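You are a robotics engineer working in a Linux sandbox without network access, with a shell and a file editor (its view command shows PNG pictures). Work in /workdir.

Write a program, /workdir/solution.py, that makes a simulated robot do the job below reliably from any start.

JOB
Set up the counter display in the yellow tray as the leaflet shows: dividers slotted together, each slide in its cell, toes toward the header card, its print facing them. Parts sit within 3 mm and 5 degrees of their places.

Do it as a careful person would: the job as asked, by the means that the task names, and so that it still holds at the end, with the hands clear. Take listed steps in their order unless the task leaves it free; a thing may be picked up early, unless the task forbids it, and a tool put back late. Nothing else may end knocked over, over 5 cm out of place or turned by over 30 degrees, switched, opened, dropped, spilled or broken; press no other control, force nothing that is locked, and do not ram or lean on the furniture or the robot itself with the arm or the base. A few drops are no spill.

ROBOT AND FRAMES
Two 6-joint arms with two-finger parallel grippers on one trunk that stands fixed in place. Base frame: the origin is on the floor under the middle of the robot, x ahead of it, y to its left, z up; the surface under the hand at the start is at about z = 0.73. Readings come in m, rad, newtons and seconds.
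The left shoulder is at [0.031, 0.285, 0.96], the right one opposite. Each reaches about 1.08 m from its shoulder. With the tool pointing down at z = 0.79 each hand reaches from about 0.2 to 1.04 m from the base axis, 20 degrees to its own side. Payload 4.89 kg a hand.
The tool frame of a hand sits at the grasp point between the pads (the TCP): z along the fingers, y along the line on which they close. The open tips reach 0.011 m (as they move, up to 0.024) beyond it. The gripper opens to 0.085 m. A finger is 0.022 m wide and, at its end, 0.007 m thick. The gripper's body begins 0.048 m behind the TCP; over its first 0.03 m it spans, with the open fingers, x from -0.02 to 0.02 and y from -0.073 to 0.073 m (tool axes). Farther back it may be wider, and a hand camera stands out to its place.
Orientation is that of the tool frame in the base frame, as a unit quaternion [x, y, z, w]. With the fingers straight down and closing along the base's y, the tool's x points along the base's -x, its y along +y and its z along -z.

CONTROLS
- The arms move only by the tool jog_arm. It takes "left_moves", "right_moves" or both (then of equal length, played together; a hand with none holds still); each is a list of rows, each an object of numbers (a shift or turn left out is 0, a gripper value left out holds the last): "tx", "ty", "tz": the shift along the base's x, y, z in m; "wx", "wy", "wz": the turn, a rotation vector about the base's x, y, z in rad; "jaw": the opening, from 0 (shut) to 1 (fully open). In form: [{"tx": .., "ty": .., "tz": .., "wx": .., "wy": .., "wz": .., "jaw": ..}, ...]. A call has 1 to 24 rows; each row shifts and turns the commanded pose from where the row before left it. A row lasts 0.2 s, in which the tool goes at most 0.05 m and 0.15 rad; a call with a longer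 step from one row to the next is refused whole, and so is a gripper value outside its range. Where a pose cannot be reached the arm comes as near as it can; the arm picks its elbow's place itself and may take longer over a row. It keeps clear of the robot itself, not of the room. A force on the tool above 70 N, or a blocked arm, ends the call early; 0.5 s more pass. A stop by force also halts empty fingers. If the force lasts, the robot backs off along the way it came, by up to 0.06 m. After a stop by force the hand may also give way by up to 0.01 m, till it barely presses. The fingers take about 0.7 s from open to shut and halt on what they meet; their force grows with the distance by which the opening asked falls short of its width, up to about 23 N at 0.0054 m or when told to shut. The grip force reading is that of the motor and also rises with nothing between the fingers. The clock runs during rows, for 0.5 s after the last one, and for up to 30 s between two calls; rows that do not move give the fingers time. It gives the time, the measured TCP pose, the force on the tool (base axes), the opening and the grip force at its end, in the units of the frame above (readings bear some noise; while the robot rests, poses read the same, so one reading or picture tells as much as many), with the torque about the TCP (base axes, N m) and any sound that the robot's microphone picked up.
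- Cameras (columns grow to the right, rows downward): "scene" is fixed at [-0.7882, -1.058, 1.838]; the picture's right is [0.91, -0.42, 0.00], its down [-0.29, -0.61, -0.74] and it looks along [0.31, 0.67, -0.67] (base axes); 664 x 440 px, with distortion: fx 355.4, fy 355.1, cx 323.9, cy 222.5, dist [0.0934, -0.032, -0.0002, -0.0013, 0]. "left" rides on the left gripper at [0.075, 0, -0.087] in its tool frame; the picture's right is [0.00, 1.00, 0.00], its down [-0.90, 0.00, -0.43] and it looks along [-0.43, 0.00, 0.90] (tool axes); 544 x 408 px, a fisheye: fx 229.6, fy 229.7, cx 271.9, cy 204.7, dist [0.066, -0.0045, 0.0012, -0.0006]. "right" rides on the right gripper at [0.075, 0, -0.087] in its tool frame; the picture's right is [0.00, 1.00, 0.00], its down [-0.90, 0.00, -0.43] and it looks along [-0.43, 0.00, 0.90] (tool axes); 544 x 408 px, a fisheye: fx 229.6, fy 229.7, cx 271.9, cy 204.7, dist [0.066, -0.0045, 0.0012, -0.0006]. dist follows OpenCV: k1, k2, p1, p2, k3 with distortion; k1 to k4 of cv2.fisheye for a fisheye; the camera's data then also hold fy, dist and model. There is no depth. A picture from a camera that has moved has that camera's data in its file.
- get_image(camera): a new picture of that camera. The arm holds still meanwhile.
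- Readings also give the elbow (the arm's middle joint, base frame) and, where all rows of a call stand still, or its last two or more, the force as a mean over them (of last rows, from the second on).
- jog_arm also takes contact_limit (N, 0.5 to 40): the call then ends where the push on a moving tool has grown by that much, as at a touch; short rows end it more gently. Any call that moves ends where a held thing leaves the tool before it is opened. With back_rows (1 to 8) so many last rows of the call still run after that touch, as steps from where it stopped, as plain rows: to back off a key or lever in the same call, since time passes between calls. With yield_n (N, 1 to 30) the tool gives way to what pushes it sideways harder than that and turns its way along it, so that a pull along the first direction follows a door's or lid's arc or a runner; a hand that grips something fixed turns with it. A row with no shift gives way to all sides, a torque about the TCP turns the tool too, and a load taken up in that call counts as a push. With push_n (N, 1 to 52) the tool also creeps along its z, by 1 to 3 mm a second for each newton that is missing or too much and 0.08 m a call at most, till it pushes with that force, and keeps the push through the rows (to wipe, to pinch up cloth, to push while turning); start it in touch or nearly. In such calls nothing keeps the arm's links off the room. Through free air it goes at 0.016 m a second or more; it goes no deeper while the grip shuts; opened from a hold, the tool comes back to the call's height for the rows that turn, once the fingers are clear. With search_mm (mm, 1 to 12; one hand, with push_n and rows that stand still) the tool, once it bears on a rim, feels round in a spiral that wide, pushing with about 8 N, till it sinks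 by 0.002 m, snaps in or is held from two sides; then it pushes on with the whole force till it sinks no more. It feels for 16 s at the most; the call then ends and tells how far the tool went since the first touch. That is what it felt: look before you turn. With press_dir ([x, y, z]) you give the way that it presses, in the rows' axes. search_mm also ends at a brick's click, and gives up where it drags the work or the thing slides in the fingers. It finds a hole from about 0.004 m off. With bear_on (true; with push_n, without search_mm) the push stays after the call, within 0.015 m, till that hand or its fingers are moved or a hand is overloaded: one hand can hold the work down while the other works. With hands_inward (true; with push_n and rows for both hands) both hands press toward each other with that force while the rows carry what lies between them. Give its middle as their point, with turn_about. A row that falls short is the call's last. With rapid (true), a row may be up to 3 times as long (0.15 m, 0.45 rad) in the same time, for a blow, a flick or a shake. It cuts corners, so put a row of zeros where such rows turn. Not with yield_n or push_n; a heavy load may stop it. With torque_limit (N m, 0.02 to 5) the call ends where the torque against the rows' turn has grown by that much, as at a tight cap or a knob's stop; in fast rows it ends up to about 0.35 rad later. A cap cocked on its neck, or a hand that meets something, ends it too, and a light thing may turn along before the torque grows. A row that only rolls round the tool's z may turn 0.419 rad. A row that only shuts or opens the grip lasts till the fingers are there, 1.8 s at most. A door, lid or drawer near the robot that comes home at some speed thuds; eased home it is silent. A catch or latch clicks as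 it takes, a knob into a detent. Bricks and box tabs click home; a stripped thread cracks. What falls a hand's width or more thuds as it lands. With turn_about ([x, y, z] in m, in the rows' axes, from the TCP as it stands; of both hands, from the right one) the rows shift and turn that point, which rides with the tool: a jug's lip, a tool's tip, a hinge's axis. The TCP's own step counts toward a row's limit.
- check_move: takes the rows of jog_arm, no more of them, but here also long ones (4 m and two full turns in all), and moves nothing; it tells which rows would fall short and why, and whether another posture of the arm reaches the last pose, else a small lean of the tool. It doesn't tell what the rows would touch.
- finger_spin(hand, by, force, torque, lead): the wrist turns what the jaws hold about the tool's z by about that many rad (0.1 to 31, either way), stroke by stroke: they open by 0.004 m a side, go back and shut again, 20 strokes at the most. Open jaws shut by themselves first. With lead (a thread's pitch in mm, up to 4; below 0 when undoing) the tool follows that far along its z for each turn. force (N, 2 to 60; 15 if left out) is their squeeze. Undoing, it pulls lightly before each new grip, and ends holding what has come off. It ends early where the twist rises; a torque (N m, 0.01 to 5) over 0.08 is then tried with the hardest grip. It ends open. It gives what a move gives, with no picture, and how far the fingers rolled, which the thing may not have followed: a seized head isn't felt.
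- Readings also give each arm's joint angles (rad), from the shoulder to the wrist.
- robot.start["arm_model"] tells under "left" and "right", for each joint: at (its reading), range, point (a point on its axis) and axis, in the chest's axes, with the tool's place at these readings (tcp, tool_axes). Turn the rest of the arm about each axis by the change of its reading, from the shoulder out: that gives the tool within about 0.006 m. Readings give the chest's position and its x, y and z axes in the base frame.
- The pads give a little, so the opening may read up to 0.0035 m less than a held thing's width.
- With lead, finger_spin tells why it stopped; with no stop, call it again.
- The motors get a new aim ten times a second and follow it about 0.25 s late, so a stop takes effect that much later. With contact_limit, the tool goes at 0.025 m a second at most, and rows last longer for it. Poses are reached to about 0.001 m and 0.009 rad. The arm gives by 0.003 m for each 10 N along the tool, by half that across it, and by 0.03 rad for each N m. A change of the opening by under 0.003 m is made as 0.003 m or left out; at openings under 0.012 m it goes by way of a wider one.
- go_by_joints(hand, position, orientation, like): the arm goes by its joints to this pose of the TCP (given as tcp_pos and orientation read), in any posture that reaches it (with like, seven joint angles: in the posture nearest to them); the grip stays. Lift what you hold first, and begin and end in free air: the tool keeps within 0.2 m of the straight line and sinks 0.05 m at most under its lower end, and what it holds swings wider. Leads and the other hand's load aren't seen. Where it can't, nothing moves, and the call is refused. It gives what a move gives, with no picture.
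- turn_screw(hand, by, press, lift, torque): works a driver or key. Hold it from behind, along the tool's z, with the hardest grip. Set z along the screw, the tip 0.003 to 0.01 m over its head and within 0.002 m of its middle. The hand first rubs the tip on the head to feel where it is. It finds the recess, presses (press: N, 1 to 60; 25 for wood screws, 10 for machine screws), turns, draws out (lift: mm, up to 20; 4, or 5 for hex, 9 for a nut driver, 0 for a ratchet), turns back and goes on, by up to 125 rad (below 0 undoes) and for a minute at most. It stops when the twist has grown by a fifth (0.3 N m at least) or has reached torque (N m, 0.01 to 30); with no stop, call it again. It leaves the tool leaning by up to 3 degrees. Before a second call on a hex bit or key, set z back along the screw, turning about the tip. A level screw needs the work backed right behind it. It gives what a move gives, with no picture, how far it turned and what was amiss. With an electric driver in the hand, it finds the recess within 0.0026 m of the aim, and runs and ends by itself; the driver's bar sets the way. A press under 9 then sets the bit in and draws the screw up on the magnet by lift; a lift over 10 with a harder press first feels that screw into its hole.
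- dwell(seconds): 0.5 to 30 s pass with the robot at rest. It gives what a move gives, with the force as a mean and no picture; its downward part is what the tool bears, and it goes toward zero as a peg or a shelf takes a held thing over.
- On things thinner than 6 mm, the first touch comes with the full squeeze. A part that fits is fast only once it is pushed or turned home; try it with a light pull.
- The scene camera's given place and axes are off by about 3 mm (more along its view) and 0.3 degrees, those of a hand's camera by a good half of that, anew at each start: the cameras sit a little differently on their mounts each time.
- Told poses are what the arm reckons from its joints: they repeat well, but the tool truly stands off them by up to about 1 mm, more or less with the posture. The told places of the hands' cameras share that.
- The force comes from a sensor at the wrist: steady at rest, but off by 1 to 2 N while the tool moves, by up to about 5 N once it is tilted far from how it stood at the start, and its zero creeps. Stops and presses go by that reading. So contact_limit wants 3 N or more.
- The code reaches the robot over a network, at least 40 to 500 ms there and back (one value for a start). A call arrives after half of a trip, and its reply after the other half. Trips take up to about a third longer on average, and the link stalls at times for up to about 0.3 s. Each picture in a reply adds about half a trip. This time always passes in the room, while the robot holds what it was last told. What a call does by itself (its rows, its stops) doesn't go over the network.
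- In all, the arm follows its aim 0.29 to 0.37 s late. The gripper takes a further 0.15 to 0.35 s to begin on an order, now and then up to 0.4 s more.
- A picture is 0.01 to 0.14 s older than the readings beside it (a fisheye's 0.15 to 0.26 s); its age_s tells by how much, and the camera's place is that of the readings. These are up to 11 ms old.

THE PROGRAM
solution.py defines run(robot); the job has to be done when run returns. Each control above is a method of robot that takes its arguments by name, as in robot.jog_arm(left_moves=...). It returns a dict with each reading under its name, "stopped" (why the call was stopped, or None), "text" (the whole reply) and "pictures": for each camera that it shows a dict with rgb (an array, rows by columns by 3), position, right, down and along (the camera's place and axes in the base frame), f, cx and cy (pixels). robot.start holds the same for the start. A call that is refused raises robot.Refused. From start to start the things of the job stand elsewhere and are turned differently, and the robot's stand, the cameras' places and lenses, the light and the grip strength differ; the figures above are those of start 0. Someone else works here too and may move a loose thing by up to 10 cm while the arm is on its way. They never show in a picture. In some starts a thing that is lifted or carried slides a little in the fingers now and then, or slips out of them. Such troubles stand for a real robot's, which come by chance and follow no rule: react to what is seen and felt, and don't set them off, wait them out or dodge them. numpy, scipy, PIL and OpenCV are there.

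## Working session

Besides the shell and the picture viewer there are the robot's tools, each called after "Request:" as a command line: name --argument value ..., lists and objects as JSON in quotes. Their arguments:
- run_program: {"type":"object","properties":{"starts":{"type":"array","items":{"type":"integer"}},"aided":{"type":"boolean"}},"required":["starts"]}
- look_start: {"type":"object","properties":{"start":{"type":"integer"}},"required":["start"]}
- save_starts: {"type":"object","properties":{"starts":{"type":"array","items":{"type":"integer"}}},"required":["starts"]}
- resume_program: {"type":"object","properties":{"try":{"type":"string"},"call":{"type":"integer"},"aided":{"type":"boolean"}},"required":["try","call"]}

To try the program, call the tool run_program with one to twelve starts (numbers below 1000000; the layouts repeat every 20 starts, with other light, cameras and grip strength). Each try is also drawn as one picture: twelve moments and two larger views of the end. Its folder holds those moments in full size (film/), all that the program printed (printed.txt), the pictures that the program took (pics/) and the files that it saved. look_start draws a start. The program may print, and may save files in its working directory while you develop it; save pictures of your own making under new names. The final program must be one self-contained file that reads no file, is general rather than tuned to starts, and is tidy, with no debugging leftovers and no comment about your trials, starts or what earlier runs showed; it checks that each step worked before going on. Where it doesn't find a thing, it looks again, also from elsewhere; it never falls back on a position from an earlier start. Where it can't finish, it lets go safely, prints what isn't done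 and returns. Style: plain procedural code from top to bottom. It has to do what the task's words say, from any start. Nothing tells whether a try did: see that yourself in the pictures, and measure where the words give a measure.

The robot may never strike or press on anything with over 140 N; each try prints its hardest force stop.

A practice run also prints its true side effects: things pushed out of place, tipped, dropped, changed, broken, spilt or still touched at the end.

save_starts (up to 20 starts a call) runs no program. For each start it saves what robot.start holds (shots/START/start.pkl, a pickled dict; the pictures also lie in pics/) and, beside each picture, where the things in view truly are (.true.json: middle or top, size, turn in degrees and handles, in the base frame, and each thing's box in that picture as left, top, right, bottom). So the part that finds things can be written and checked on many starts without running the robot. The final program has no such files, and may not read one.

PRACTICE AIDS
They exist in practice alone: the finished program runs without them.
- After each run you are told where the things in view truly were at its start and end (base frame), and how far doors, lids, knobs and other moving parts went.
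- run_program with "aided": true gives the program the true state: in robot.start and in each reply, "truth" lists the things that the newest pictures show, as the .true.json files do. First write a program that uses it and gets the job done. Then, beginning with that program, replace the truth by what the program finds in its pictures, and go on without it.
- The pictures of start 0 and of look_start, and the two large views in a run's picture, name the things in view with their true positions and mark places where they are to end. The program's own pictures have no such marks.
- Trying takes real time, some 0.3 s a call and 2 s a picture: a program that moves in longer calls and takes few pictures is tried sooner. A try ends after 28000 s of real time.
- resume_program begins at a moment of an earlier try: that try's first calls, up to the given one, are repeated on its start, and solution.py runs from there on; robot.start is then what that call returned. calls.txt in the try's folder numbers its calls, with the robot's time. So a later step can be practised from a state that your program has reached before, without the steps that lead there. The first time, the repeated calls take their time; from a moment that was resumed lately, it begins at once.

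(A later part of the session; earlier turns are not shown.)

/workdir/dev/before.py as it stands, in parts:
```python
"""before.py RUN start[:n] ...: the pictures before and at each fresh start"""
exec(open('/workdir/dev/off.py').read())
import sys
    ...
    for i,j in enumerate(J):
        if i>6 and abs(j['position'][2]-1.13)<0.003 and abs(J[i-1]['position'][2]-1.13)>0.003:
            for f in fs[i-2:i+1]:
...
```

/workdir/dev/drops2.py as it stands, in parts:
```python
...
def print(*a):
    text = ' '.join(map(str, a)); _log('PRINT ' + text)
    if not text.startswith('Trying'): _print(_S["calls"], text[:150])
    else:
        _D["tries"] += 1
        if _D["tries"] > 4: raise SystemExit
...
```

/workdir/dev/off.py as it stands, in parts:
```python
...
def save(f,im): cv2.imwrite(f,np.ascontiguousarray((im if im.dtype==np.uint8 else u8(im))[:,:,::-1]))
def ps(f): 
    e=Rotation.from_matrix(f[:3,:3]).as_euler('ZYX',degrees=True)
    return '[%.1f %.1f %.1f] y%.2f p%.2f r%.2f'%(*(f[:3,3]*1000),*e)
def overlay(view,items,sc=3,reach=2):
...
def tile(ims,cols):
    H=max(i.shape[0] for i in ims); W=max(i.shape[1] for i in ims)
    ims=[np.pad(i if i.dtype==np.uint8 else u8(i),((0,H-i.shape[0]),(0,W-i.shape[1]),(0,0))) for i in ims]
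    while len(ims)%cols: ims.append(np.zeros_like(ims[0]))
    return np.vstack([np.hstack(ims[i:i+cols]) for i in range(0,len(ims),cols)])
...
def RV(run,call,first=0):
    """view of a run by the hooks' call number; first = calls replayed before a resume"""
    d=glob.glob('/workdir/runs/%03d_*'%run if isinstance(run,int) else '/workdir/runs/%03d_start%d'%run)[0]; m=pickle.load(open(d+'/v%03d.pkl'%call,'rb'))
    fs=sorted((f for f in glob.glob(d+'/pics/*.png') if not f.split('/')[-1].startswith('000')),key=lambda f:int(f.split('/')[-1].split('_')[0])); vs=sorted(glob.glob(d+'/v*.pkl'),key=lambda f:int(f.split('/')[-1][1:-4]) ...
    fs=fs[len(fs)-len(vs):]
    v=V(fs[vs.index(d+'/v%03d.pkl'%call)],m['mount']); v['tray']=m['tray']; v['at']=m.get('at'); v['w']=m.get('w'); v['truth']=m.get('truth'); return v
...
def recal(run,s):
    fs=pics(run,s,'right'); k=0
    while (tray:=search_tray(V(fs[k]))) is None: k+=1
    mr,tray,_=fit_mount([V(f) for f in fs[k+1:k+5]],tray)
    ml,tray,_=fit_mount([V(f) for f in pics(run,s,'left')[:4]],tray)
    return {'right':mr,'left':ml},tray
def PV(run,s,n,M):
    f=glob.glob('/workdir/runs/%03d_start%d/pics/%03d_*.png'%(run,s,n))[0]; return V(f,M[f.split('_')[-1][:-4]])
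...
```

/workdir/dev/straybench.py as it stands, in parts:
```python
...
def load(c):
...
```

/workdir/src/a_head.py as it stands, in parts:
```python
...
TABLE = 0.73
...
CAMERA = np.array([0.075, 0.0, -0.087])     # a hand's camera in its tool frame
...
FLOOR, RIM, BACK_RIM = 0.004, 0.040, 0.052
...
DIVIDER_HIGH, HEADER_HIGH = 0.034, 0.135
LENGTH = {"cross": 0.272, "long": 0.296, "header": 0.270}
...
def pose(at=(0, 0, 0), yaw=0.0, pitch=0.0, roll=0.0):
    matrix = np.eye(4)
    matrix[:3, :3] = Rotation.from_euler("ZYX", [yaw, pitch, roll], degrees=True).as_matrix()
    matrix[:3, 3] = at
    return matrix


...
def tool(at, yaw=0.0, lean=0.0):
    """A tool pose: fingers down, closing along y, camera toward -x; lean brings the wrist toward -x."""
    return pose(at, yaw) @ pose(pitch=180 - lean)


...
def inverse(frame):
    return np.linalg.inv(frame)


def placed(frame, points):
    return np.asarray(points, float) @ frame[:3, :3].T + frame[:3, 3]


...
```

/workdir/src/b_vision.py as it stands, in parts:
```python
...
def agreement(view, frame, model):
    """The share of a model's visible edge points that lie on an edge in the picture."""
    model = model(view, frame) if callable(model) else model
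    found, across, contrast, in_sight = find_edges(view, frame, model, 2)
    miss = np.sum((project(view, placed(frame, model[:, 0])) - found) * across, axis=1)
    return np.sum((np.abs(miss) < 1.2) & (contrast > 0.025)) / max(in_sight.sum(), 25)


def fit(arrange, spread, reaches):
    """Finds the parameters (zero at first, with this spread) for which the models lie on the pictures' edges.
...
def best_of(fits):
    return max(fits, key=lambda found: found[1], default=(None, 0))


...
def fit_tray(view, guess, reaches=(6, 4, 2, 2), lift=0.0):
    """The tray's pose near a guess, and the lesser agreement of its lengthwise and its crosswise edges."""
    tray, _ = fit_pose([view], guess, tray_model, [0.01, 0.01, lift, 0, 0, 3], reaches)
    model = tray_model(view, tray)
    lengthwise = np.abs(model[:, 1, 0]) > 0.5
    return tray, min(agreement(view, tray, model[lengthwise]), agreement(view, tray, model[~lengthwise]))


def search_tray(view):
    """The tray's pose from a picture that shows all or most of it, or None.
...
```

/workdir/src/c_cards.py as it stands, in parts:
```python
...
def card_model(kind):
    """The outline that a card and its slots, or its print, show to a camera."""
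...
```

View /tmp/b.png

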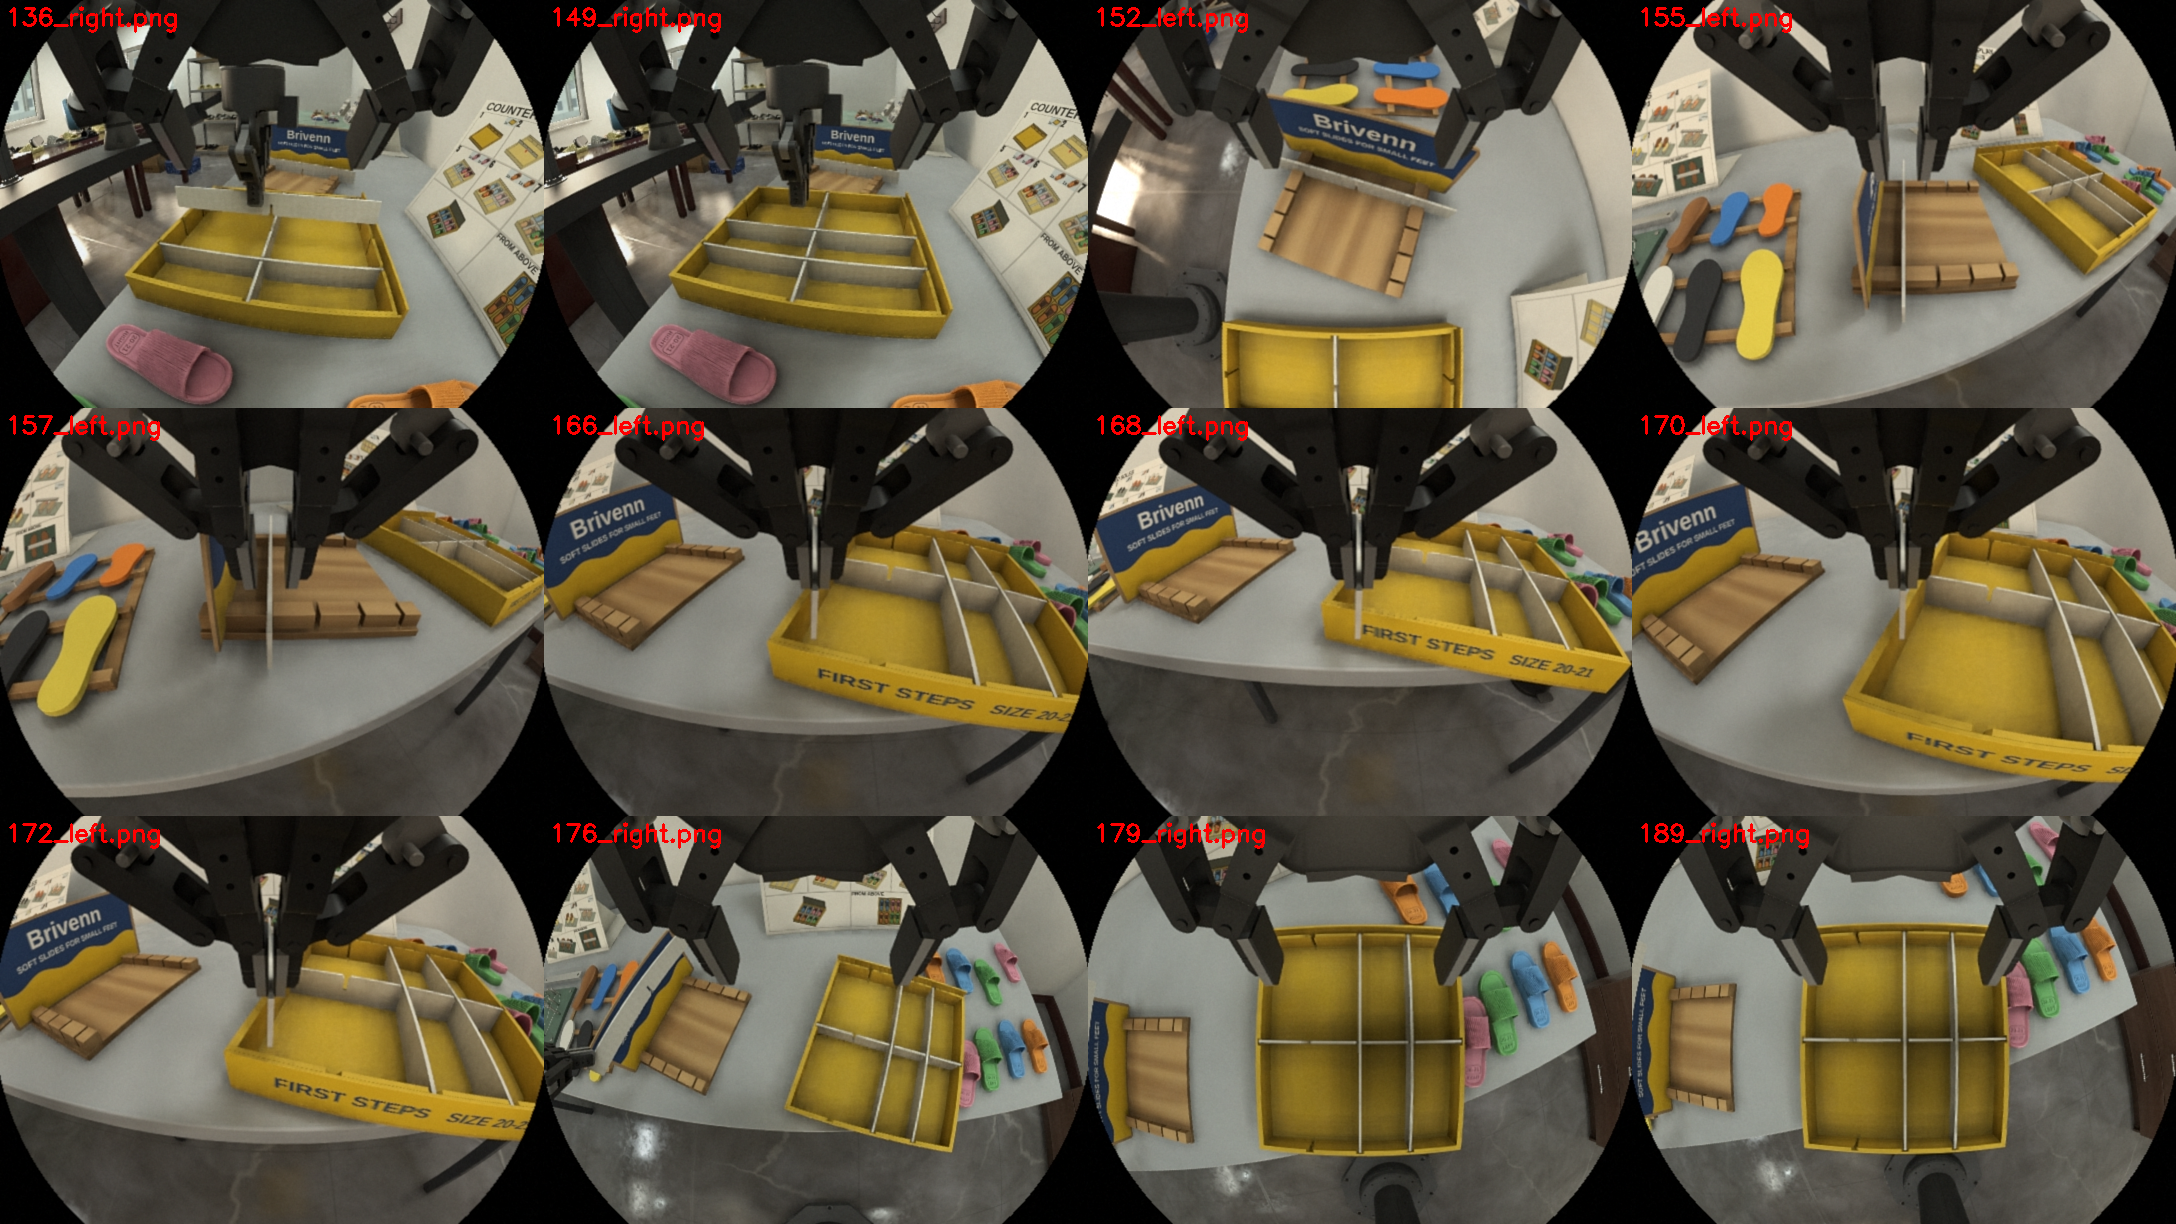

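```bash
cd /workdir && cat > /tmp/t717.py <<'EOF'
exec(open('/workdir/dev/off.py').read())
d='/workdir/runs/047_start717'
fs=sorted((f for f in glob.glob(d+'/pics/*.png') if 'scene' not in f),key=lambda f:int(f.split('/')[-1].split('_')[0]))
fs=[f for f in fs if 176<=int(f.split('/')[-1].split('_')[0])<=240]
ims=[]
for f in fs:
    im=cv2.imread(f)[:,:,::-1][::-1,::-1].copy(); cv2.putText(im,f.split('/')[-1],(5,25),0,0.8,(255,0,0),2); ims.append(im)
    j=json.load(open(f[:-4]+'.json'))
    print(f.split('/')[-1], np.round(j['position'],3), np.round(j['along'],2))
save('/tmp/b.png',tile(ims,4))
EOF
python3 /tmp/t717.py; cat src/e_arms.py src/f_tray.py src/i_run.py; cat dev/off.py
```

```text
176_right.png [0.599 0.049 1.13 ] [ 0.43  0.01 -0.9 ]
179_right.png [ 0.725 -0.079  1.06 ] [ 0.1  -0.02 -1.  ]
189_right.png [ 0.671 -0.06   1.06 ] [ 0.09 -0.03 -1.  ]
194_left.png [0.455 0.075 0.876] [ 0.77 -0.24 -0.59]
196_right.png [ 0.657 -0.276  0.951] [ 0.12  0.89 -0.45]
208_right.png [ 0.657 -0.276  0.951] [ 0.12  0.89 -0.45]
213_right.png [ 0.661 -0.624  1.041] [-0.06 -0.18 -0.98]
216_right.png [ 0.79  -0.308  1.042] [ 0.05  0.17 -0.98]
220_right.png [ 0.717 -0.378  0.92 ] [-0.   -0.01 -1.  ]
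225_right.png [ 0.774 -0.019  0.947] [-0.   -0.01 -1.  ]
233_right.png [ 0.749 -0.052  0.924] [ 0.   -0.01 -1.  ]
235_right.png [ 0.658 -0.623  1.04 ] [-0.06 -0.17 -0.98]
238_right.png [ 0.787 -0.307  1.041] [ 0.05  0.17 -0.98]


# ---------------------------------------------------------------- moving and looking
# The work's state w holds the robot, its newest readings and what has been found.

def note(w, reply):
    """Takes in the readings. A thing that has left the fingers lies a little way back along their path."""
    for hand in SIDE:
        before, held_before = w.at.get(hand), w.holds[hand]
        w.at[hand] = pose(reply[hand + "_tcp_pos"])
        w.at[hand][:3, :3] = Rotation.from_quat(reply[hand + "_orientation"]).as_matrix()
        w.width[hand], w.load[hand] = reply[hand + "_grip_width"], -reply[hand + "_contact_force"][2]
        w.holds[hand] = w.width[hand] > 0.001 and reply[hand + "_finger_force"] > 2
        if held_before and hand == w.hand:
            back = (before - w.at[hand])[:3, 3] * (not w.holds[hand])
            w.spot = shifted(w.at[hand], back * 0.05 / max(np.linalg.norm(back), 0.05)) @ inverse(w.grip)


def jog(w, hand, steps, opening=None, **options):
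    """Plays steps (shift and rotation vector) and lets the arm settle. Tells why it stopped early, if it did."""
    rows = [dict(zip(("tx", "ty", "tz", "wx", "wy", "wz"), map(float, step))) for step in steps]
    rows += [{"tz": 0.0} for _ in range(2)]
    if opening is not None:
        rows[0]["jaw"] = float(opening / JAW_SPAN)
    for first in range(0, len(rows), 24):
        reply = w.robot.jog_arm(**{hand + "_moves": rows[first:first + 24]}, **options)
        note(w, reply)
        if reply["stopped"] or "out of reach" in reply["text"]:
            break
    return reply["stopped"]


def heading(frame):
    """The yaw of a tool pose."""
    return np.degrees(np.arctan2(-frame[0, 1], frame[1, 1]))


def between(start, end, part):
    """A tool pose part of the way to another; the yaw never passes the wrist's dead end at 180 degrees."""
    spin = heading(end) - heading(start) if min(tilt_of(start), tilt_of(end)) > 110 else 0
    rest = Rotation.from_matrix((pose(yaw=-spin) @ end @ inverse(start))[:3, :3]).as_rotvec()
    frame = pose(yaw=spin * part) @ step_pose(np.r_[0, 0, 0, rest * part]) @ start
    frame[:3, 3] = start[:3, 3] + part * (end[:3, 3] - start[:3, 3])
    return frame


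def steps_to(start, end, pace):
    """Even steps between two tool poses."""
    turn = np.radians(2 * gap(start, between(start, end, 0.5))[1])
    count = int(max(gap(start, end)[0] / pace, turn / min(0.13, pace * 5))) + 1
    frames = [between(start, end, part) for part in np.linspace(0, 1, count + 1)]
    return [np.r_[after[:3, 3] - before[:3, 3], Rotation.from_matrix((after @ inverse(before))[:3, :3]).as_rotvec()]
            for before, after in zip(frames, frames[1:])]


def move(w, hand, *targets, pace=0.04, opening=None, **options):
    """Moves the tool through these poses; it is a trouble if it does not get there."""
    route = [w.at[hand], *targets]
    steps = [step for start, end in zip(route, route[1:]) for step in steps_to(start, end, pace)]
    stopped = jog(w, hand, steps, opening, **options)
    distance, angle = gap(w.at[hand], targets[-1])
    if stopped or distance > 0.005 or angle > 2:
        raise Trouble(f"the {hand} hand did not get to its place ({stopped or 'out of reach'})")


def feel(w, hand, target, force=4, pace=0.004):
    """Moves the tool gently toward a pose until it touches. Gives the distance that is left."""
    jog(w, hand, steps_to(w.at[hand], target, pace), contact_limit=force)
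    return gap(w.at[hand], target)[0]


def set_jaws(w, hand, opening):
    jog(w, hand, [np.zeros(6)], opening)


def grasp(w, hand, opening, widths):
    """Shuts the fingers to this opening, and checks that they hold something within these widths."""
    before = w.width[hand]
    for _ in range(2):
        stopped = jog(w, hand, [np.zeros(6)], opening)
        if not stopped and w.holds[hand] and widths[0] < w.width[hand] < widths[1]:
            return
    set_jaws(w, hand, before)
    raise Trouble(f"the {hand} fingers did not get hold")


def take_hold(w, hand, grip):
    """Notes which hand has the thing in work, and the tool's pose in that thing's frame."""
    w.hand, w.grip, w.spot = hand, grip, w.at[hand] @ inverse(grip)


def let_go(w, hand, opening, lift=0.04):
    set_jaws(w, hand, opening)
    move(w, hand, shifted(w.at[hand], lift * Z), pace=0.02)


def slack(hand, target):
    """How much farther the arm could stretch than it must for this tool pose."""
    wrist = target[:3, 3] - 0.242 * target[:3, 2] - (0.06, 0.42 * SIDE[hand], 0.96)
    azimuth = np.arctan2(wrist[1], wrist[0]) + SIDE[hand] * np.arcsin(0.127 / max(np.hypot(*wrist[:2]), 0.2))
    ahead = np.array([np.cos(azimuth), np.sin(azimuth), 0])
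    link = np.cross(target[:3, 2], np.cross(Z, ahead))
    joint = wrist - 0.1 * link / np.linalg.norm(link)
    return 0.817 - np.hypot(joint @ ahead, joint[2])


def within_reach(hand, target):
    """The pose itself, or one nearer to the arm if it is too far away."""
    toward = np.array([0.06 - target[0, 3], 0.42 * SIDE[hand] - target[1, 3], 0])
    while slack(hand, target) < SPARE:
        target = shifted(target, 0.005 * toward / np.linalg.norm(toward))
    return target


def raised(frame, height):
    return shifted(frame, max(0, height - frame[2, 3]) * Z)


def travel(w, hand, target, height=TABLE + 0.19, **options):
    """Goes up to this height, across, and down to the target."""
    start, end = raised(w.at[hand], height), raised(target, height)
    parts = np.linspace(0, 1, 2 + int(abs(heading(end) - heading(start)) / 30))
    route = [raised(w.at[hand], min(height, w.at[hand][2, 3] + 0.06))] + [between(start, end, part) for part in parts]
    move(w, hand, *[within_reach(hand, post) for post in route], target, **options)


def park(w, hand):
    """Takes a hand out of the other's way, unless it holds something."""
    place = tool((0.45, 0.45 * SIDE[hand], TABLE + 0.27))
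    if not w.holds[hand] and gap(w.at[hand], place)[0] > 0.01:
        travel(w, hand, place)


def free_hand(w):
    return "right" if w.holds["left"] else "left"


def camera_at(at, yaw=0.0, lean=0.0):
    """The tool pose that puts the hand's camera at this point."""
    return tool(at, yaw, lean) @ pose(-CAMERA)


def look(w, hand):
    return make_view(w.robot.get_image(camera=hand)["pictures"][hand], w.mount[hand])


def look_from(w, hand, target, height=TABLE + 0.19):
    travel(w, hand, within_reach(hand, target), height, opening=None if w.holds[hand] else JAW_SPAN)
    return look(w, hand)


def facing(frame):
    """The frame, turned half round if need be so that its x points away from the robot."""
    return frame if frame[0, 0] >= 0 else frame @ pose(yaw=180)


def camera_over(frame, at, yaw=0.0, lean=0.0):
    """As camera_at, but relative to a thing's frame as the robot faces it."""
    return facing(frame) @ camera_at(at, yaw, lean)


# ---------------------------------------------------------------- finding and shifting the tray

def find_tray(w, hand):
    """Looks for the tray where it was, even if a fallen card hides one of its walls, and then all over the table."""
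    for x, y in ((0.6, 0.05), (0.7, 0.12), (0.55, -0.05)):
        view = look_from(w, hand, camera_at((x, y, TABLE + 0.4)))
        tray, share = (None, 0) if w.tray is None else fit_tray(view, w.tray, (14, 8, 4, 2))
        if share < 0.42:
            tray = search_tray(view)
        if tray is not None:
            w.tray = tray
            return
    raise Trouble("the tray was not found")


def see_tray(w, view):
    tray, share = fit_tray(view, w.tray)
    if share < 0.33:
        raise Trouble("the tray is not where it was")
    w.tray = tray


def look_at_tray(w):
    park(w, OTHER[free_hand(w)])
    see_tray(w, look_from(w, free_hand(w), camera_over(w.tray, (0, 0, 0.33), 0, -20)))


def calibrate(w, hand):
    """Finds how this hand's camera sits on its mount."""
    park(w, OTHER[hand])
    if w.tray is None:
        find_tray(w, hand)
    places = (((-0.03, 0, 0.30), 0, -10), ((0, -0.03, 0.29), 90, -10),
              ((-0.22, 0, 0.22), 0, 25), ((0, 0.03, 0.29), -90, -10))
    views = [look_from(w, hand, camera_over(w.tray, *place)) for place in places]
    mount, tray, share = fit_mount(views, w.tray)
    if share < 0.65:
        w.tray = None
        raise Trouble("the pictures of the tray do not agree")
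    w.mount[hand], w.tray = mount, tray


def shift_tray(w, distance):
    """Slides the tray toward the robot by its near wall, or away by its left one, beside a slide's heel.
    Held so, it does not judder."""
    hold = tool((0.03 * np.sign(w.tray[0, 0]), TRAY_Y - 0.0035, RIM + 0.008))
    if distance < 0:
        hold = tool((0.0045 - TRAY_X, -CELL_Y / 2, RIM + 0.008), 90)
    look_at_tray(w)
    hand, front = free_hand(w), facing(w.tray)
    travel(w, hand, front @ shifted(hold, 0.04 * Z), pace=0.03, opening=0.024)
    if feel(w, hand, front @ hold) > 0.004:
        raise Trouble("the fingers met something beside the tray's wall")
    grasp(w, hand, 0, (0.002, 0.015))
    short = feel(w, hand, shifted(w.at[hand], distance * front[:3, 0]), 12)
    moved = distance - np.sign(distance) * short
    w.tray, w.offset = shifted(w.tray, moved * front[:3, 0]), w.offset + moved
    let_go(w, hand, 0.022)
    look_at_tray(w)
    if short > 0.01:
        raise Trouble("the tray did not slide all the way")


def all_in_reach(tray):
    header = tray @ HEADER_PLACE
    cells = [tray @ cell_of(colour, foot) for colour in HUES for foot in SIDE]
    return header_grip([header]) is not None and slide_grip(cells) is not None


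def draw_tray_near(w):
    """Draws the tray toward the robot if an arm would not reach all its places."""
    for _ in range(3):
        toward = -facing(w.tray)[:3, 0]
        pulls = [pull for pull in np.arange(0, 0.22, 0.003)
                 if all_in_reach(shifted(w.tray, (pull - 0.006) * toward))]
        if not pulls:
            break
        if pulls[0] == 0:
            return
        shift_tray(w, -pulls[0] - 0.006)
    raise Trouble("the tray is out of reach")


def keep_tray_near(w):
    if not all_in_reach(w.tray):
        draw_tray_near(w)
        park(w, free_hand(w))


def put_tray_back(w):
    if w.offset < -0.035:
        shift_tray(w, -w.offset)


# ---------------------------------------------------------------- the job

def check_display(w):
    """Looks at the whole display once more, with both cameras, since the fingers may hide a part from one."""
    parts = [(f"the {colour} {foot} slide", cell_of(colour, foot), slide_model(TINT[colour]))
             for colour, foot in w.done]
    parts += [(f"a {kind} divider", place, top_model(0.12)) for kind, place in w.cards if kind != "header"]
    for hand, y, yaw in (("left", 0, 0), ("right", -0.1, -90)):
        park(w, OTHER[hand])
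        view = look_from(w, hand, camera_over(w.tray, (0, y, 0.33), yaw, -20))
        see_tray(w, view)
        fits = [fit_pose([view], w.tray @ place, model, flat(0.002, 2), (3, 2, 2)) for _, place, model in parts]
        parts = [part for part, (seen, share) in zip(parts, fits)
                 if share < 0.5 or gap(seen, w.tray @ part[1])[0] > 0.003]
        if not parts:
            return
    raise Trouble(f"{parts[0][0]} is not seen in its place")


def set_down(w, hand):
    """Lowers what a hand holds until it rests on something, or the forearm nears the table, and lets go."""
    lowest = TABLE + (0.025 if tilt_of(w.at[hand]) > 115 else 0.19)
    feel(w, hand, shifted(w.at[hand], (lowest - w.at[hand][2, 3]) * Z), 3)
    let_go(w, hand, w.width[hand] + 0.026)


def start_afresh(w):
    """Draws both hands back and finds the tray again."""
    if w.slide and w.holds[w.hand]:
        set_down(w, w.hand)
    if w.card and w.holds["right"]:
        take_hold(w, "right", inverse(w.spot) @ w.at["right"])
        set_jaws(w, "left", JAW_SPAN)
        return move(w, "left", within_reach("left", raised(w.at["left"], TABLE + 0.4)), pace=0.02)
    for hand in ("right", "left"):
        park(w, hand)
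    if w.card and w.holds["left"]:
        hold_card_aside(w)
    find_tray(w, free_hand(w))
    park(w, free_hand(w))


def persist(w, step, *arguments):
    for tries_left in reversed(range(TRIES)):
        try:
            if tries_left < TRIES - 1:
                start_afresh(w)
            return step(w, *arguments)
        except (Trouble, w.robot.Refused) as trouble:
            if not tries_left:
                raise
            print(f"Trying again: {trouble}.")


def clear_hands(w):
    """Leaves anything that is still held on the tray, and draws the hands back."""
    for hand in sorted(("right", "left"), key=w.holds.get):
        try:
            if w.holds[hand]:
                travel(w, hand, shifted(w.at[hand], w.tray[:3, 3] + 0.22 * Z - w.at[hand][:3, 3]))
                set_down(w, hand)
            park(w, hand)
        except (Trouble, w.robot.Refused) as trouble:
            print(f"The {hand} hand is not clear: {trouble}.")


def run(robot):
    w = SimpleNamespace(
        robot=robot,
        at={}, width={}, load={}, holds=dict.fromkeys(SIDE, False),     # the newest readings
        mount={hand: np.zeros(6) for hand in SIDE},                     # errors of the cameras' mounts
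        tray=None, offset=0.0,                                          # the tray, and how far it has been slid
        stand=None, slots=list(STAND_SLOTS),                            # the stand, and its slots with a divider
        card=None, slide=None,                                          # the thing in work
        hand="right", grip=np.eye(4), spot=None,                        # how it is held, and where it was last
        missed=[], cards=[], done=[])                                   # failed grips; the cards and slides set
    note(w, robot.start)
    steps = [(f"calibrating the {hand} camera", calibrate, hand) for hand in ("right", "left")]
    steps += [("bringing the tray within reach", draw_tray_near),
              ("the cross divider", set_card, "cross", pose((CROSS_X, 0, FLOOR), 90))]
    steps += [("a long divider", set_card, "long", pose((CROSS_X, y, FLOOR))) for y in (-CELL_Y, 0, CELL_Y)]
    steps += [(f"the {colour} slides", set_pair, colour) for colour in HUES]
    steps += [("checking the slides", check_slides), ("the header card", set_card, "header", HEADER_PLACE),
              ("putting the tray back", put_tray_back), ("the last check", check_display)]
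    for number, (_, *step) in enumerate(steps):
        try:
            persist(w, *step)
        except (Trouble, robot.Refused) as trouble:
            print(f"Stopped: {trouble}. Not done: {', '.join(name for name, *_ in steps[number:])}.")
            break
    clear_hands(w)
import sys,glob,json,pickle,os,numpy as np,cv2
exec(''.join(open(f).read() for f in sorted(glob.glob('/workdir/src/*.py'))))
def lp(f):
    if f.endswith('.pkl'): return list(pickle.load(open(f,'rb'))['pictures'].values())[0]
    d=json.load(open(f[:-4]+'.json')); d['rgb']=cv2.imread(f)[:,:,::-1].copy(); return d
def V(f,m=np.zeros(6)): return make_view(lp(f),np.array(m))
def shot(s,h): return make_view(pickle.load(open(f'/workdir/shots/{s}/start.pkl','rb'))['pictures'][h],np.zeros(6))
def truth(s):
    T={}
    for c in ('scene','left','right'):
        for t in json.load(open(f'/workdir/shots/{s%20}/pics/000_{c}.true.json'))['things']:
            T[(t['name'],tuple(t['centre']))]=t
    return list(T.values())
def u8(rgb): return np.ascontiguousarray(np.clip(rgb*225,0,255).astype(np.uint8))
def save(f,im): cv2.imwrite(f,np.ascontiguousarray((im if im.dtype==np.uint8 else u8(im))[:,:,::-1]))
def ps(f): 
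    e=Rotation.from_matrix(f[:3,:3]).as_euler('ZYX',degrees=True)
    return '[%.1f %.1f %.1f] y%.2f p%.2f r%.2f'%(*(f[:3,3]*1000),*e)
def overlay(view,items,sc=3,reach=2):
    im=cv2.resize(u8(view['rgb']),None,fx=sc,fy=sc,interpolation=cv2.INTER_CUBIC)
    for frame,model in items:
        if callable(model): model=model(view,frame)
        q,n,c,s=find_edges(view,frame,model,reach); p=project(view,placed(frame,model[:,0]))
        ok=(np.abs(np.sum((p-q)*n,1))<1)&(c>0.025)
        for a,o,ss in zip(p,ok,s):
            if np.abs(a).max()<2000: cv2.circle(im,tuple(int(round(((x+0.5)*sc-0.5)*16)) for x in a),18,(0,160,0) if o else (255,0,0) if ss else (0,0,255),-1,cv2.LINE_AA,4)
    return im
def tile(ims,cols):
    H=max(i.shape[0] for i in ims); W=max(i.shape[1] for i in ims)
    ims=[np.pad(i if i.dtype==np.uint8 else u8(i),((0,H-i.shape[0]),(0,W-i.shape[1]),(0,0))) for i in ims]
    while len(ims)%cols: ims.append(np.zeros_like(ims[0]))
    return np.vstack([np.hstack(ims[i:i+cols]) for i in range(0,len(ims),cols)])
np.set_printoptions(precision=4,suppress=True,linewidth=170)
def RV(run,call,first=0):
    """view of a run by the hooks' call number; first = calls replayed before a resume"""
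    d=glob.glob('/workdir/runs/%03d_*'%run if isinstance(run,int) else '/workdir/runs/%03d_start%d'%run)[0]; m=pickle.load(open(d+'/v%03d.pkl'%call,'rb'))
    fs=sorted((f for f in glob.glob(d+'/pics/*.png') if not f.split('/')[-1].startswith('000')),key=lambda f:int(f.split('/')[-1].split('_')[0])); vs=sorted(glob.glob(d+'/v*.pkl'),key=lambda f:int(f.split('/')[-1][1:-4]))
    fs=fs[len(fs)-len(vs):]
    v=V(fs[vs.index(d+'/v%03d.pkl'%call)],m['mount']); v['tray']=m['tray']; v['at']=m.get('at'); v['w']=m.get('w'); v['truth']=m.get('truth'); return v
def zoom(v,P,half=(90,60),sc=4):
    q=project(v,P).astype(int); im=np.pad(u8(v['rgb']),((200,200),(200,200),(0,0)))
    return cv2.resize(im[q[1]+200-half[1]:q[1]+200+half[1],q[0]+200-half[0]:q[0]+200+half[0]],None,fx=sc,fy=sc,interpolation=cv2.INTER_CUBIC)
def pics(run,s,hand='*'):
    return sorted((f for f in glob.glob('/workdir/runs/%03d_start%d/pics/*_%s.png'%(run,s,hand)) if not f.split('/')[-1].startswith('000')),key=lambda f:int(f.split('/')[-1].split('_')[0]))
def recal(run,s):
    fs=pics(run,s,'right'); k=0
    while (tray:=search_tray(V(fs[k]))) is None: k+=1
    mr,tray,_=fit_mount([V(f) for f in fs[k+1:k+5]],tray)
    ml,tray,_=fit_mount([V(f) for f in pics(run,s,'left')[:4]],tray)
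    return {'right':mr,'left':ml},tray
def PV(run,s,n,M):
    f=glob.glob('/workdir/runs/%03d_start%d/pics/%03d_*.png'%(run,s,n))[0]; return V(f,M[f.split('_')[-1][:-4]])
def shares(view,tray):
    model=tray_model(view,tray); L=np.abs(model[:,1,0])>0.5
    return round(agreement(view,tray,model[L]),2),round(agreement(view,tray,model[~L]),2)
```

View /tmp/b.png

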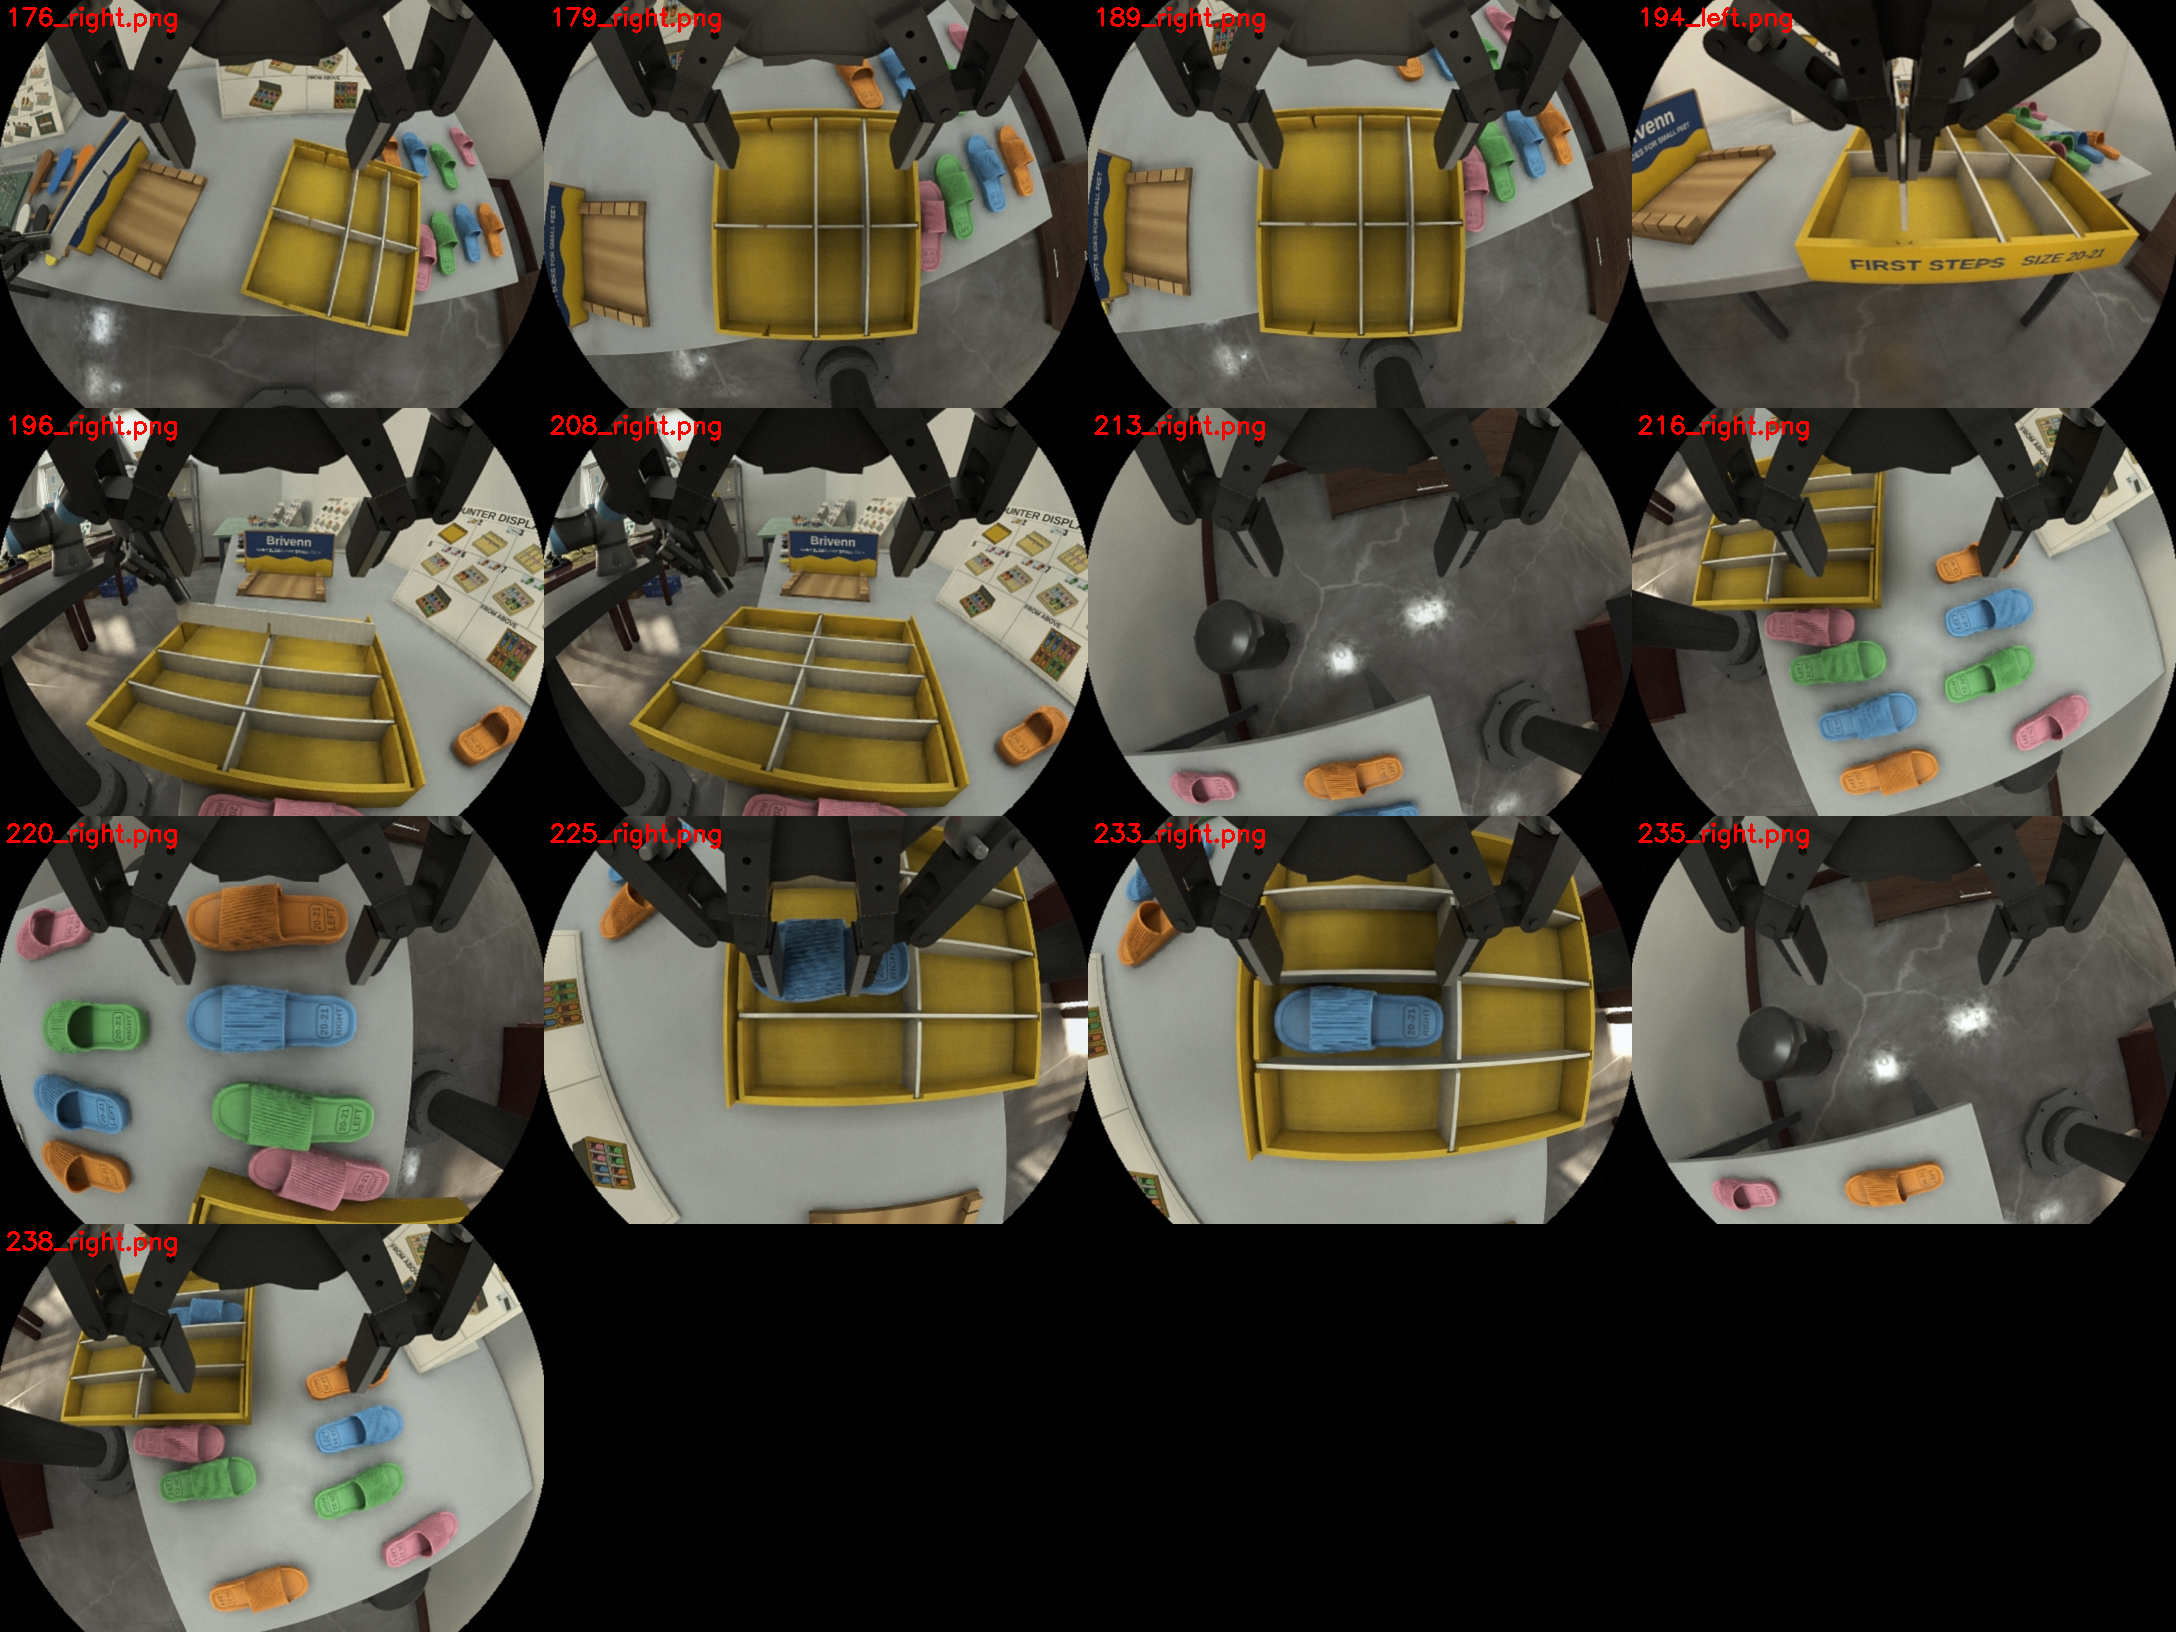

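```bash
cd /workdir && cat > /tmp/f717.py <<'EOF'
exec(open('/workdir/dev/off.py').read())
M,tray0=recal(47,717)
print('tray0',ps(tray0))
def handpose(f):
    j=json.load(open(f[:-4]+'.json'))
    r,d,a=[np.array(j[k]) for k in('right','down','along')]
    # tool axes from the camera's axes
    Ct=np.array([[0,1,0],[-0.902,0,-0.432],[-0.432,0,0.902]]).T
    Cb=np.array([r,d,a]).T
    R=Rotation.from_matrix(Cb@Ct.T).as_matrix()
    T=np.eye(4);T[:3,:3]=R;T[:3,3]=np.array(j['position'])-R@CAMERA
    return T
for n in (45,136,149,176,179,189):
    v=PV(47,717,n,M); t=search_tray(v)
    print(n, None if t is None else ps(t))
v=PV(47,717,189,M); tray=fit_tray(v,search_tray(v))[0]
v=PV(47,717,196,M); tray,sh=fit_tray(v,tray); print(ps(tray),sh)
H=handpose(glob.glob('/workdir/runs/047_start717/pics/194_left.png')[0])
grip=tool((0.008 - LENGTH['long'] / 2, 0, DIVIDER_HIGH + 0.008), lean=28)
print('hand',ps(H),'nominal card',ps(H@inverse(grip)))
model=card_model('long')
def fitted(slip,sunk,pivot):
    def card_at(values): return H@pose(values[:3]+(slip,0,sunk),pitch=values[3]+pivot)@inverse(grip)
    vals=fit(lambda values:[(v,card_at(values),model)],[0.005,0.0003,0.005,4],(8,4,2,2))
    card=card_at(vals); return card,agreement(v,card,model)
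card,share=best_of(fitted(*s) for s in product((-0.012,0,0.012),(0,0.018),range(-24,25,6)))
print(ps(card),share,'grip',ps(inverse(card)@H),'nominal',ps(grip))
print('ends z',(placed(card,[(-LENGTH['long']/2,0,0),(LENGTH['long']/2,0,0)])[:,2]-TABLE)*1000,'RIM',RIM,BACK_RIM,FLOOR, DIVIDER_HIGH, LENGTH)
save('/tmp/b.png',overlay(v,[(card,model)],3)[::-1,::-1])
EOF
python3 /tmp/f717.py; sed -n 1,70p src/a_head.py
```

```text
tray0 [840.4 5.9 730.0] y0.86 p0.00 r0.00
45 [764.7 5.3 730.0] y1.35 p0.00 r0.00
136 [763.8 5.1 730.0] y1.05 p0.00 r0.00
149 [763.8 5.5 730.0] y1.13 p0.00 r0.00
176 [724.8 -78.9 730.0] y-17.52 p0.00 r0.00
179 [725.5 -78.6 730.0] y-17.47 p0.00 r0.00
189 [672.5 -62.5 730.0] y-17.42 p0.00 r0.00
[672.7 -62.6 730.0] y-17.37 p0.00 r0.00 0.7314285714285714
hand [557.5 43.3 834.3] y163.01 p27.97 r-179.93 nominal card [691.4 2.3 792.3] y-17.02 p0.03 r-0.06
[690.4 2.5 773.0] y-17.03 p2.65 r-0.06 0.9829059829059829 grip [-141.7 0.1 54.9] y180.00 p30.62 r180.00 nominal [-140.0 0.0 42.0] y180.00 p28.00 r180.00
ends z [49.8249 36.1305] RIM 0.04 0.052 0.004 0.034 {'cross': 0.272, 'long': 0.296, 'header': 0.27}
"""Set up the counter display: four dividers, eight slides and the header card, in the leaflet's order."""
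from itertools import product
from types import SimpleNamespace

import cv2
import numpy as np
from scipy.ndimage import label
from scipy.optimize import least_squares
from scipy.spatial.transform import Rotation

# Lengths are in m and angles in degrees. A pose is a 4 x 4 matrix in the base frame.
TABLE = 0.73
X, Y, Z = np.eye(3)
CAMERA = np.array([0.075, 0.0, -0.087])     # a hand's camera in its tool frame
JAW_SPAN = 0.085
SIDE = {"left": 1, "right": -1}
OTHER = {"left": "right", "right": "left"}
TRIES = 10
SPARE = 0.010                               # stretch that an arm keeps in hand

# Tray frame: on the table under the tray's middle, x toward the header slot.
TRAY_X, TRAY_Y = 0.1535, 0.1395
WALL, LINER = 0.003, 0.004
FLOOR, RIM, BACK_RIM = 0.004, 0.040, 0.052
CROSS_X, SLOT_X = -0.002, 0.1485
CELL_X, CELL_Y = 0.146, 0.067               # pitch of the cells

# Card frames: in the middle of the lower edge, x along the card. The header's print faces -y.
CARD, SLOT = 0.003, 0.004
DIVIDER_HIGH, HEADER_HIGH = 0.034, 0.135
LENGTH = {"cross": 0.272, "long": 0.296, "header": 0.270}
HIGH = {"cross": DIVIDER_HIGH, "long": DIVIDER_HIGH, "header": HEADER_HIGH}
NOTCHES = {"cross": (-CELL_Y, 0, CELL_Y), "long": (0,), "header": ()}      # x of the slots cut into each card
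NOTCH_Z = {"cross": 0.024, "long": 0.009, "header": 0.0}

# Stand frame: on the table under the stand's middle, x along its cards, y toward the header.
STAND_X, STAND_Y, STAND_BASE, STAND_RAIL = 0.105, 0.096, 0.008, 0.022
STAND_END = ((STAND_X, STAND_RAIL), (0.110, STAND_BASE), (0.110, 0.0))     # x and z of its end's corners
STAND_SLOTS, HEADER_SLOT = (-0.076, -0.038, 0.0, 0.038), 0.076

# Slide frame: under the middle of the sole, x toward the toes.
STRAP, STRAP_LONG = 0.013, 0.0476           # x of the strap's middle, and its length
SOLE, SLIDE_HIGH = 0.016, 0.044
SLIDE_OPEN, SLIDE_SHUT = 0.066, 0.031
CARRY = 0.062                               # height of a carried slide above its place
# For each colour: its hues; its hues and least saturation where a picture is overexposed;
# and the mix of red, green and blue that sets it off from grey and yellow.
HUES = {"blue": (190, 230), "pink": (315, 355), "orange": (15, 38), "green": (95, 150)}
PALE = {"blue": (175, 230, 0.15), "pink": (295, 355, 0.05), "orange": (15, 62, 0.22), "green": (95, 160, 0.1)}
TINT = {"blue": (-1, 0, 1), "pink": (1, -1.5, 0.5), "orange": (1.3, -1.4, 0.1), "green": (-0.8, 1.1, -0.3)}
# The pen strokes (mm; right, down, right, down ...) of the word on a slide's heel.
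WORDS = {
    "left": ((-9.4, -2.7, -9.4, 2.7, -6.0, 2.7), (-0.9, -2.7, -4.1, -2.7, -4.1, 2.7, -0.9, 2.7), (-4.1, 0, -1.1, 0),
             (4.6, -2.7, 1.4, -2.7, 1.4, 2.7), (1.4, 0, 4.4, 0), (5.8, -2.7, 10.2, -2.7), (8.0, -2.7, 8.0, 2.7)),
    "right": ((-10.1, 1.9, -10.1, -2.4, -8.2, -2.4, -7.6, -1.3, -8.3, -0.2, -10.1, -0.2), (-8.5, -0.2, -7.3, 1.9),
              (-5.6, -2.4, -5.6, 1.9), (-0.6, -2.2, -2.6, -2.4, -3.8, -1.1, -3.8, 0.8, -2.6, 1.9, -0.6, 1.7, -0.6, 0),
              (1.3, -2.4, 1.3, 1.9), (1.3, -0.3, 4.4, -0.3), (4.4, -2.4, 4.4, 1.9), (6.1, -2.4, 10.0, -2.4),
              (8.1, -2.4, 8.1, 1.9))}

# Mixes of red, green and blue that are strong on one side of an edge.
YELLOW, BROWN, WHITE, LIGHT, ANY = (0.5, 0.5, -1), (1, 0, -1), (0, 0, 1), (0.5, 0.5, 0), (0, 0, 0)
OFF_WHITE = (0.25, 0.25, -1)                # yellow, brown or dark


class Trouble(Exception):
    """A step that could not be done."""


# ---------------------------------------------------------------- poses
```

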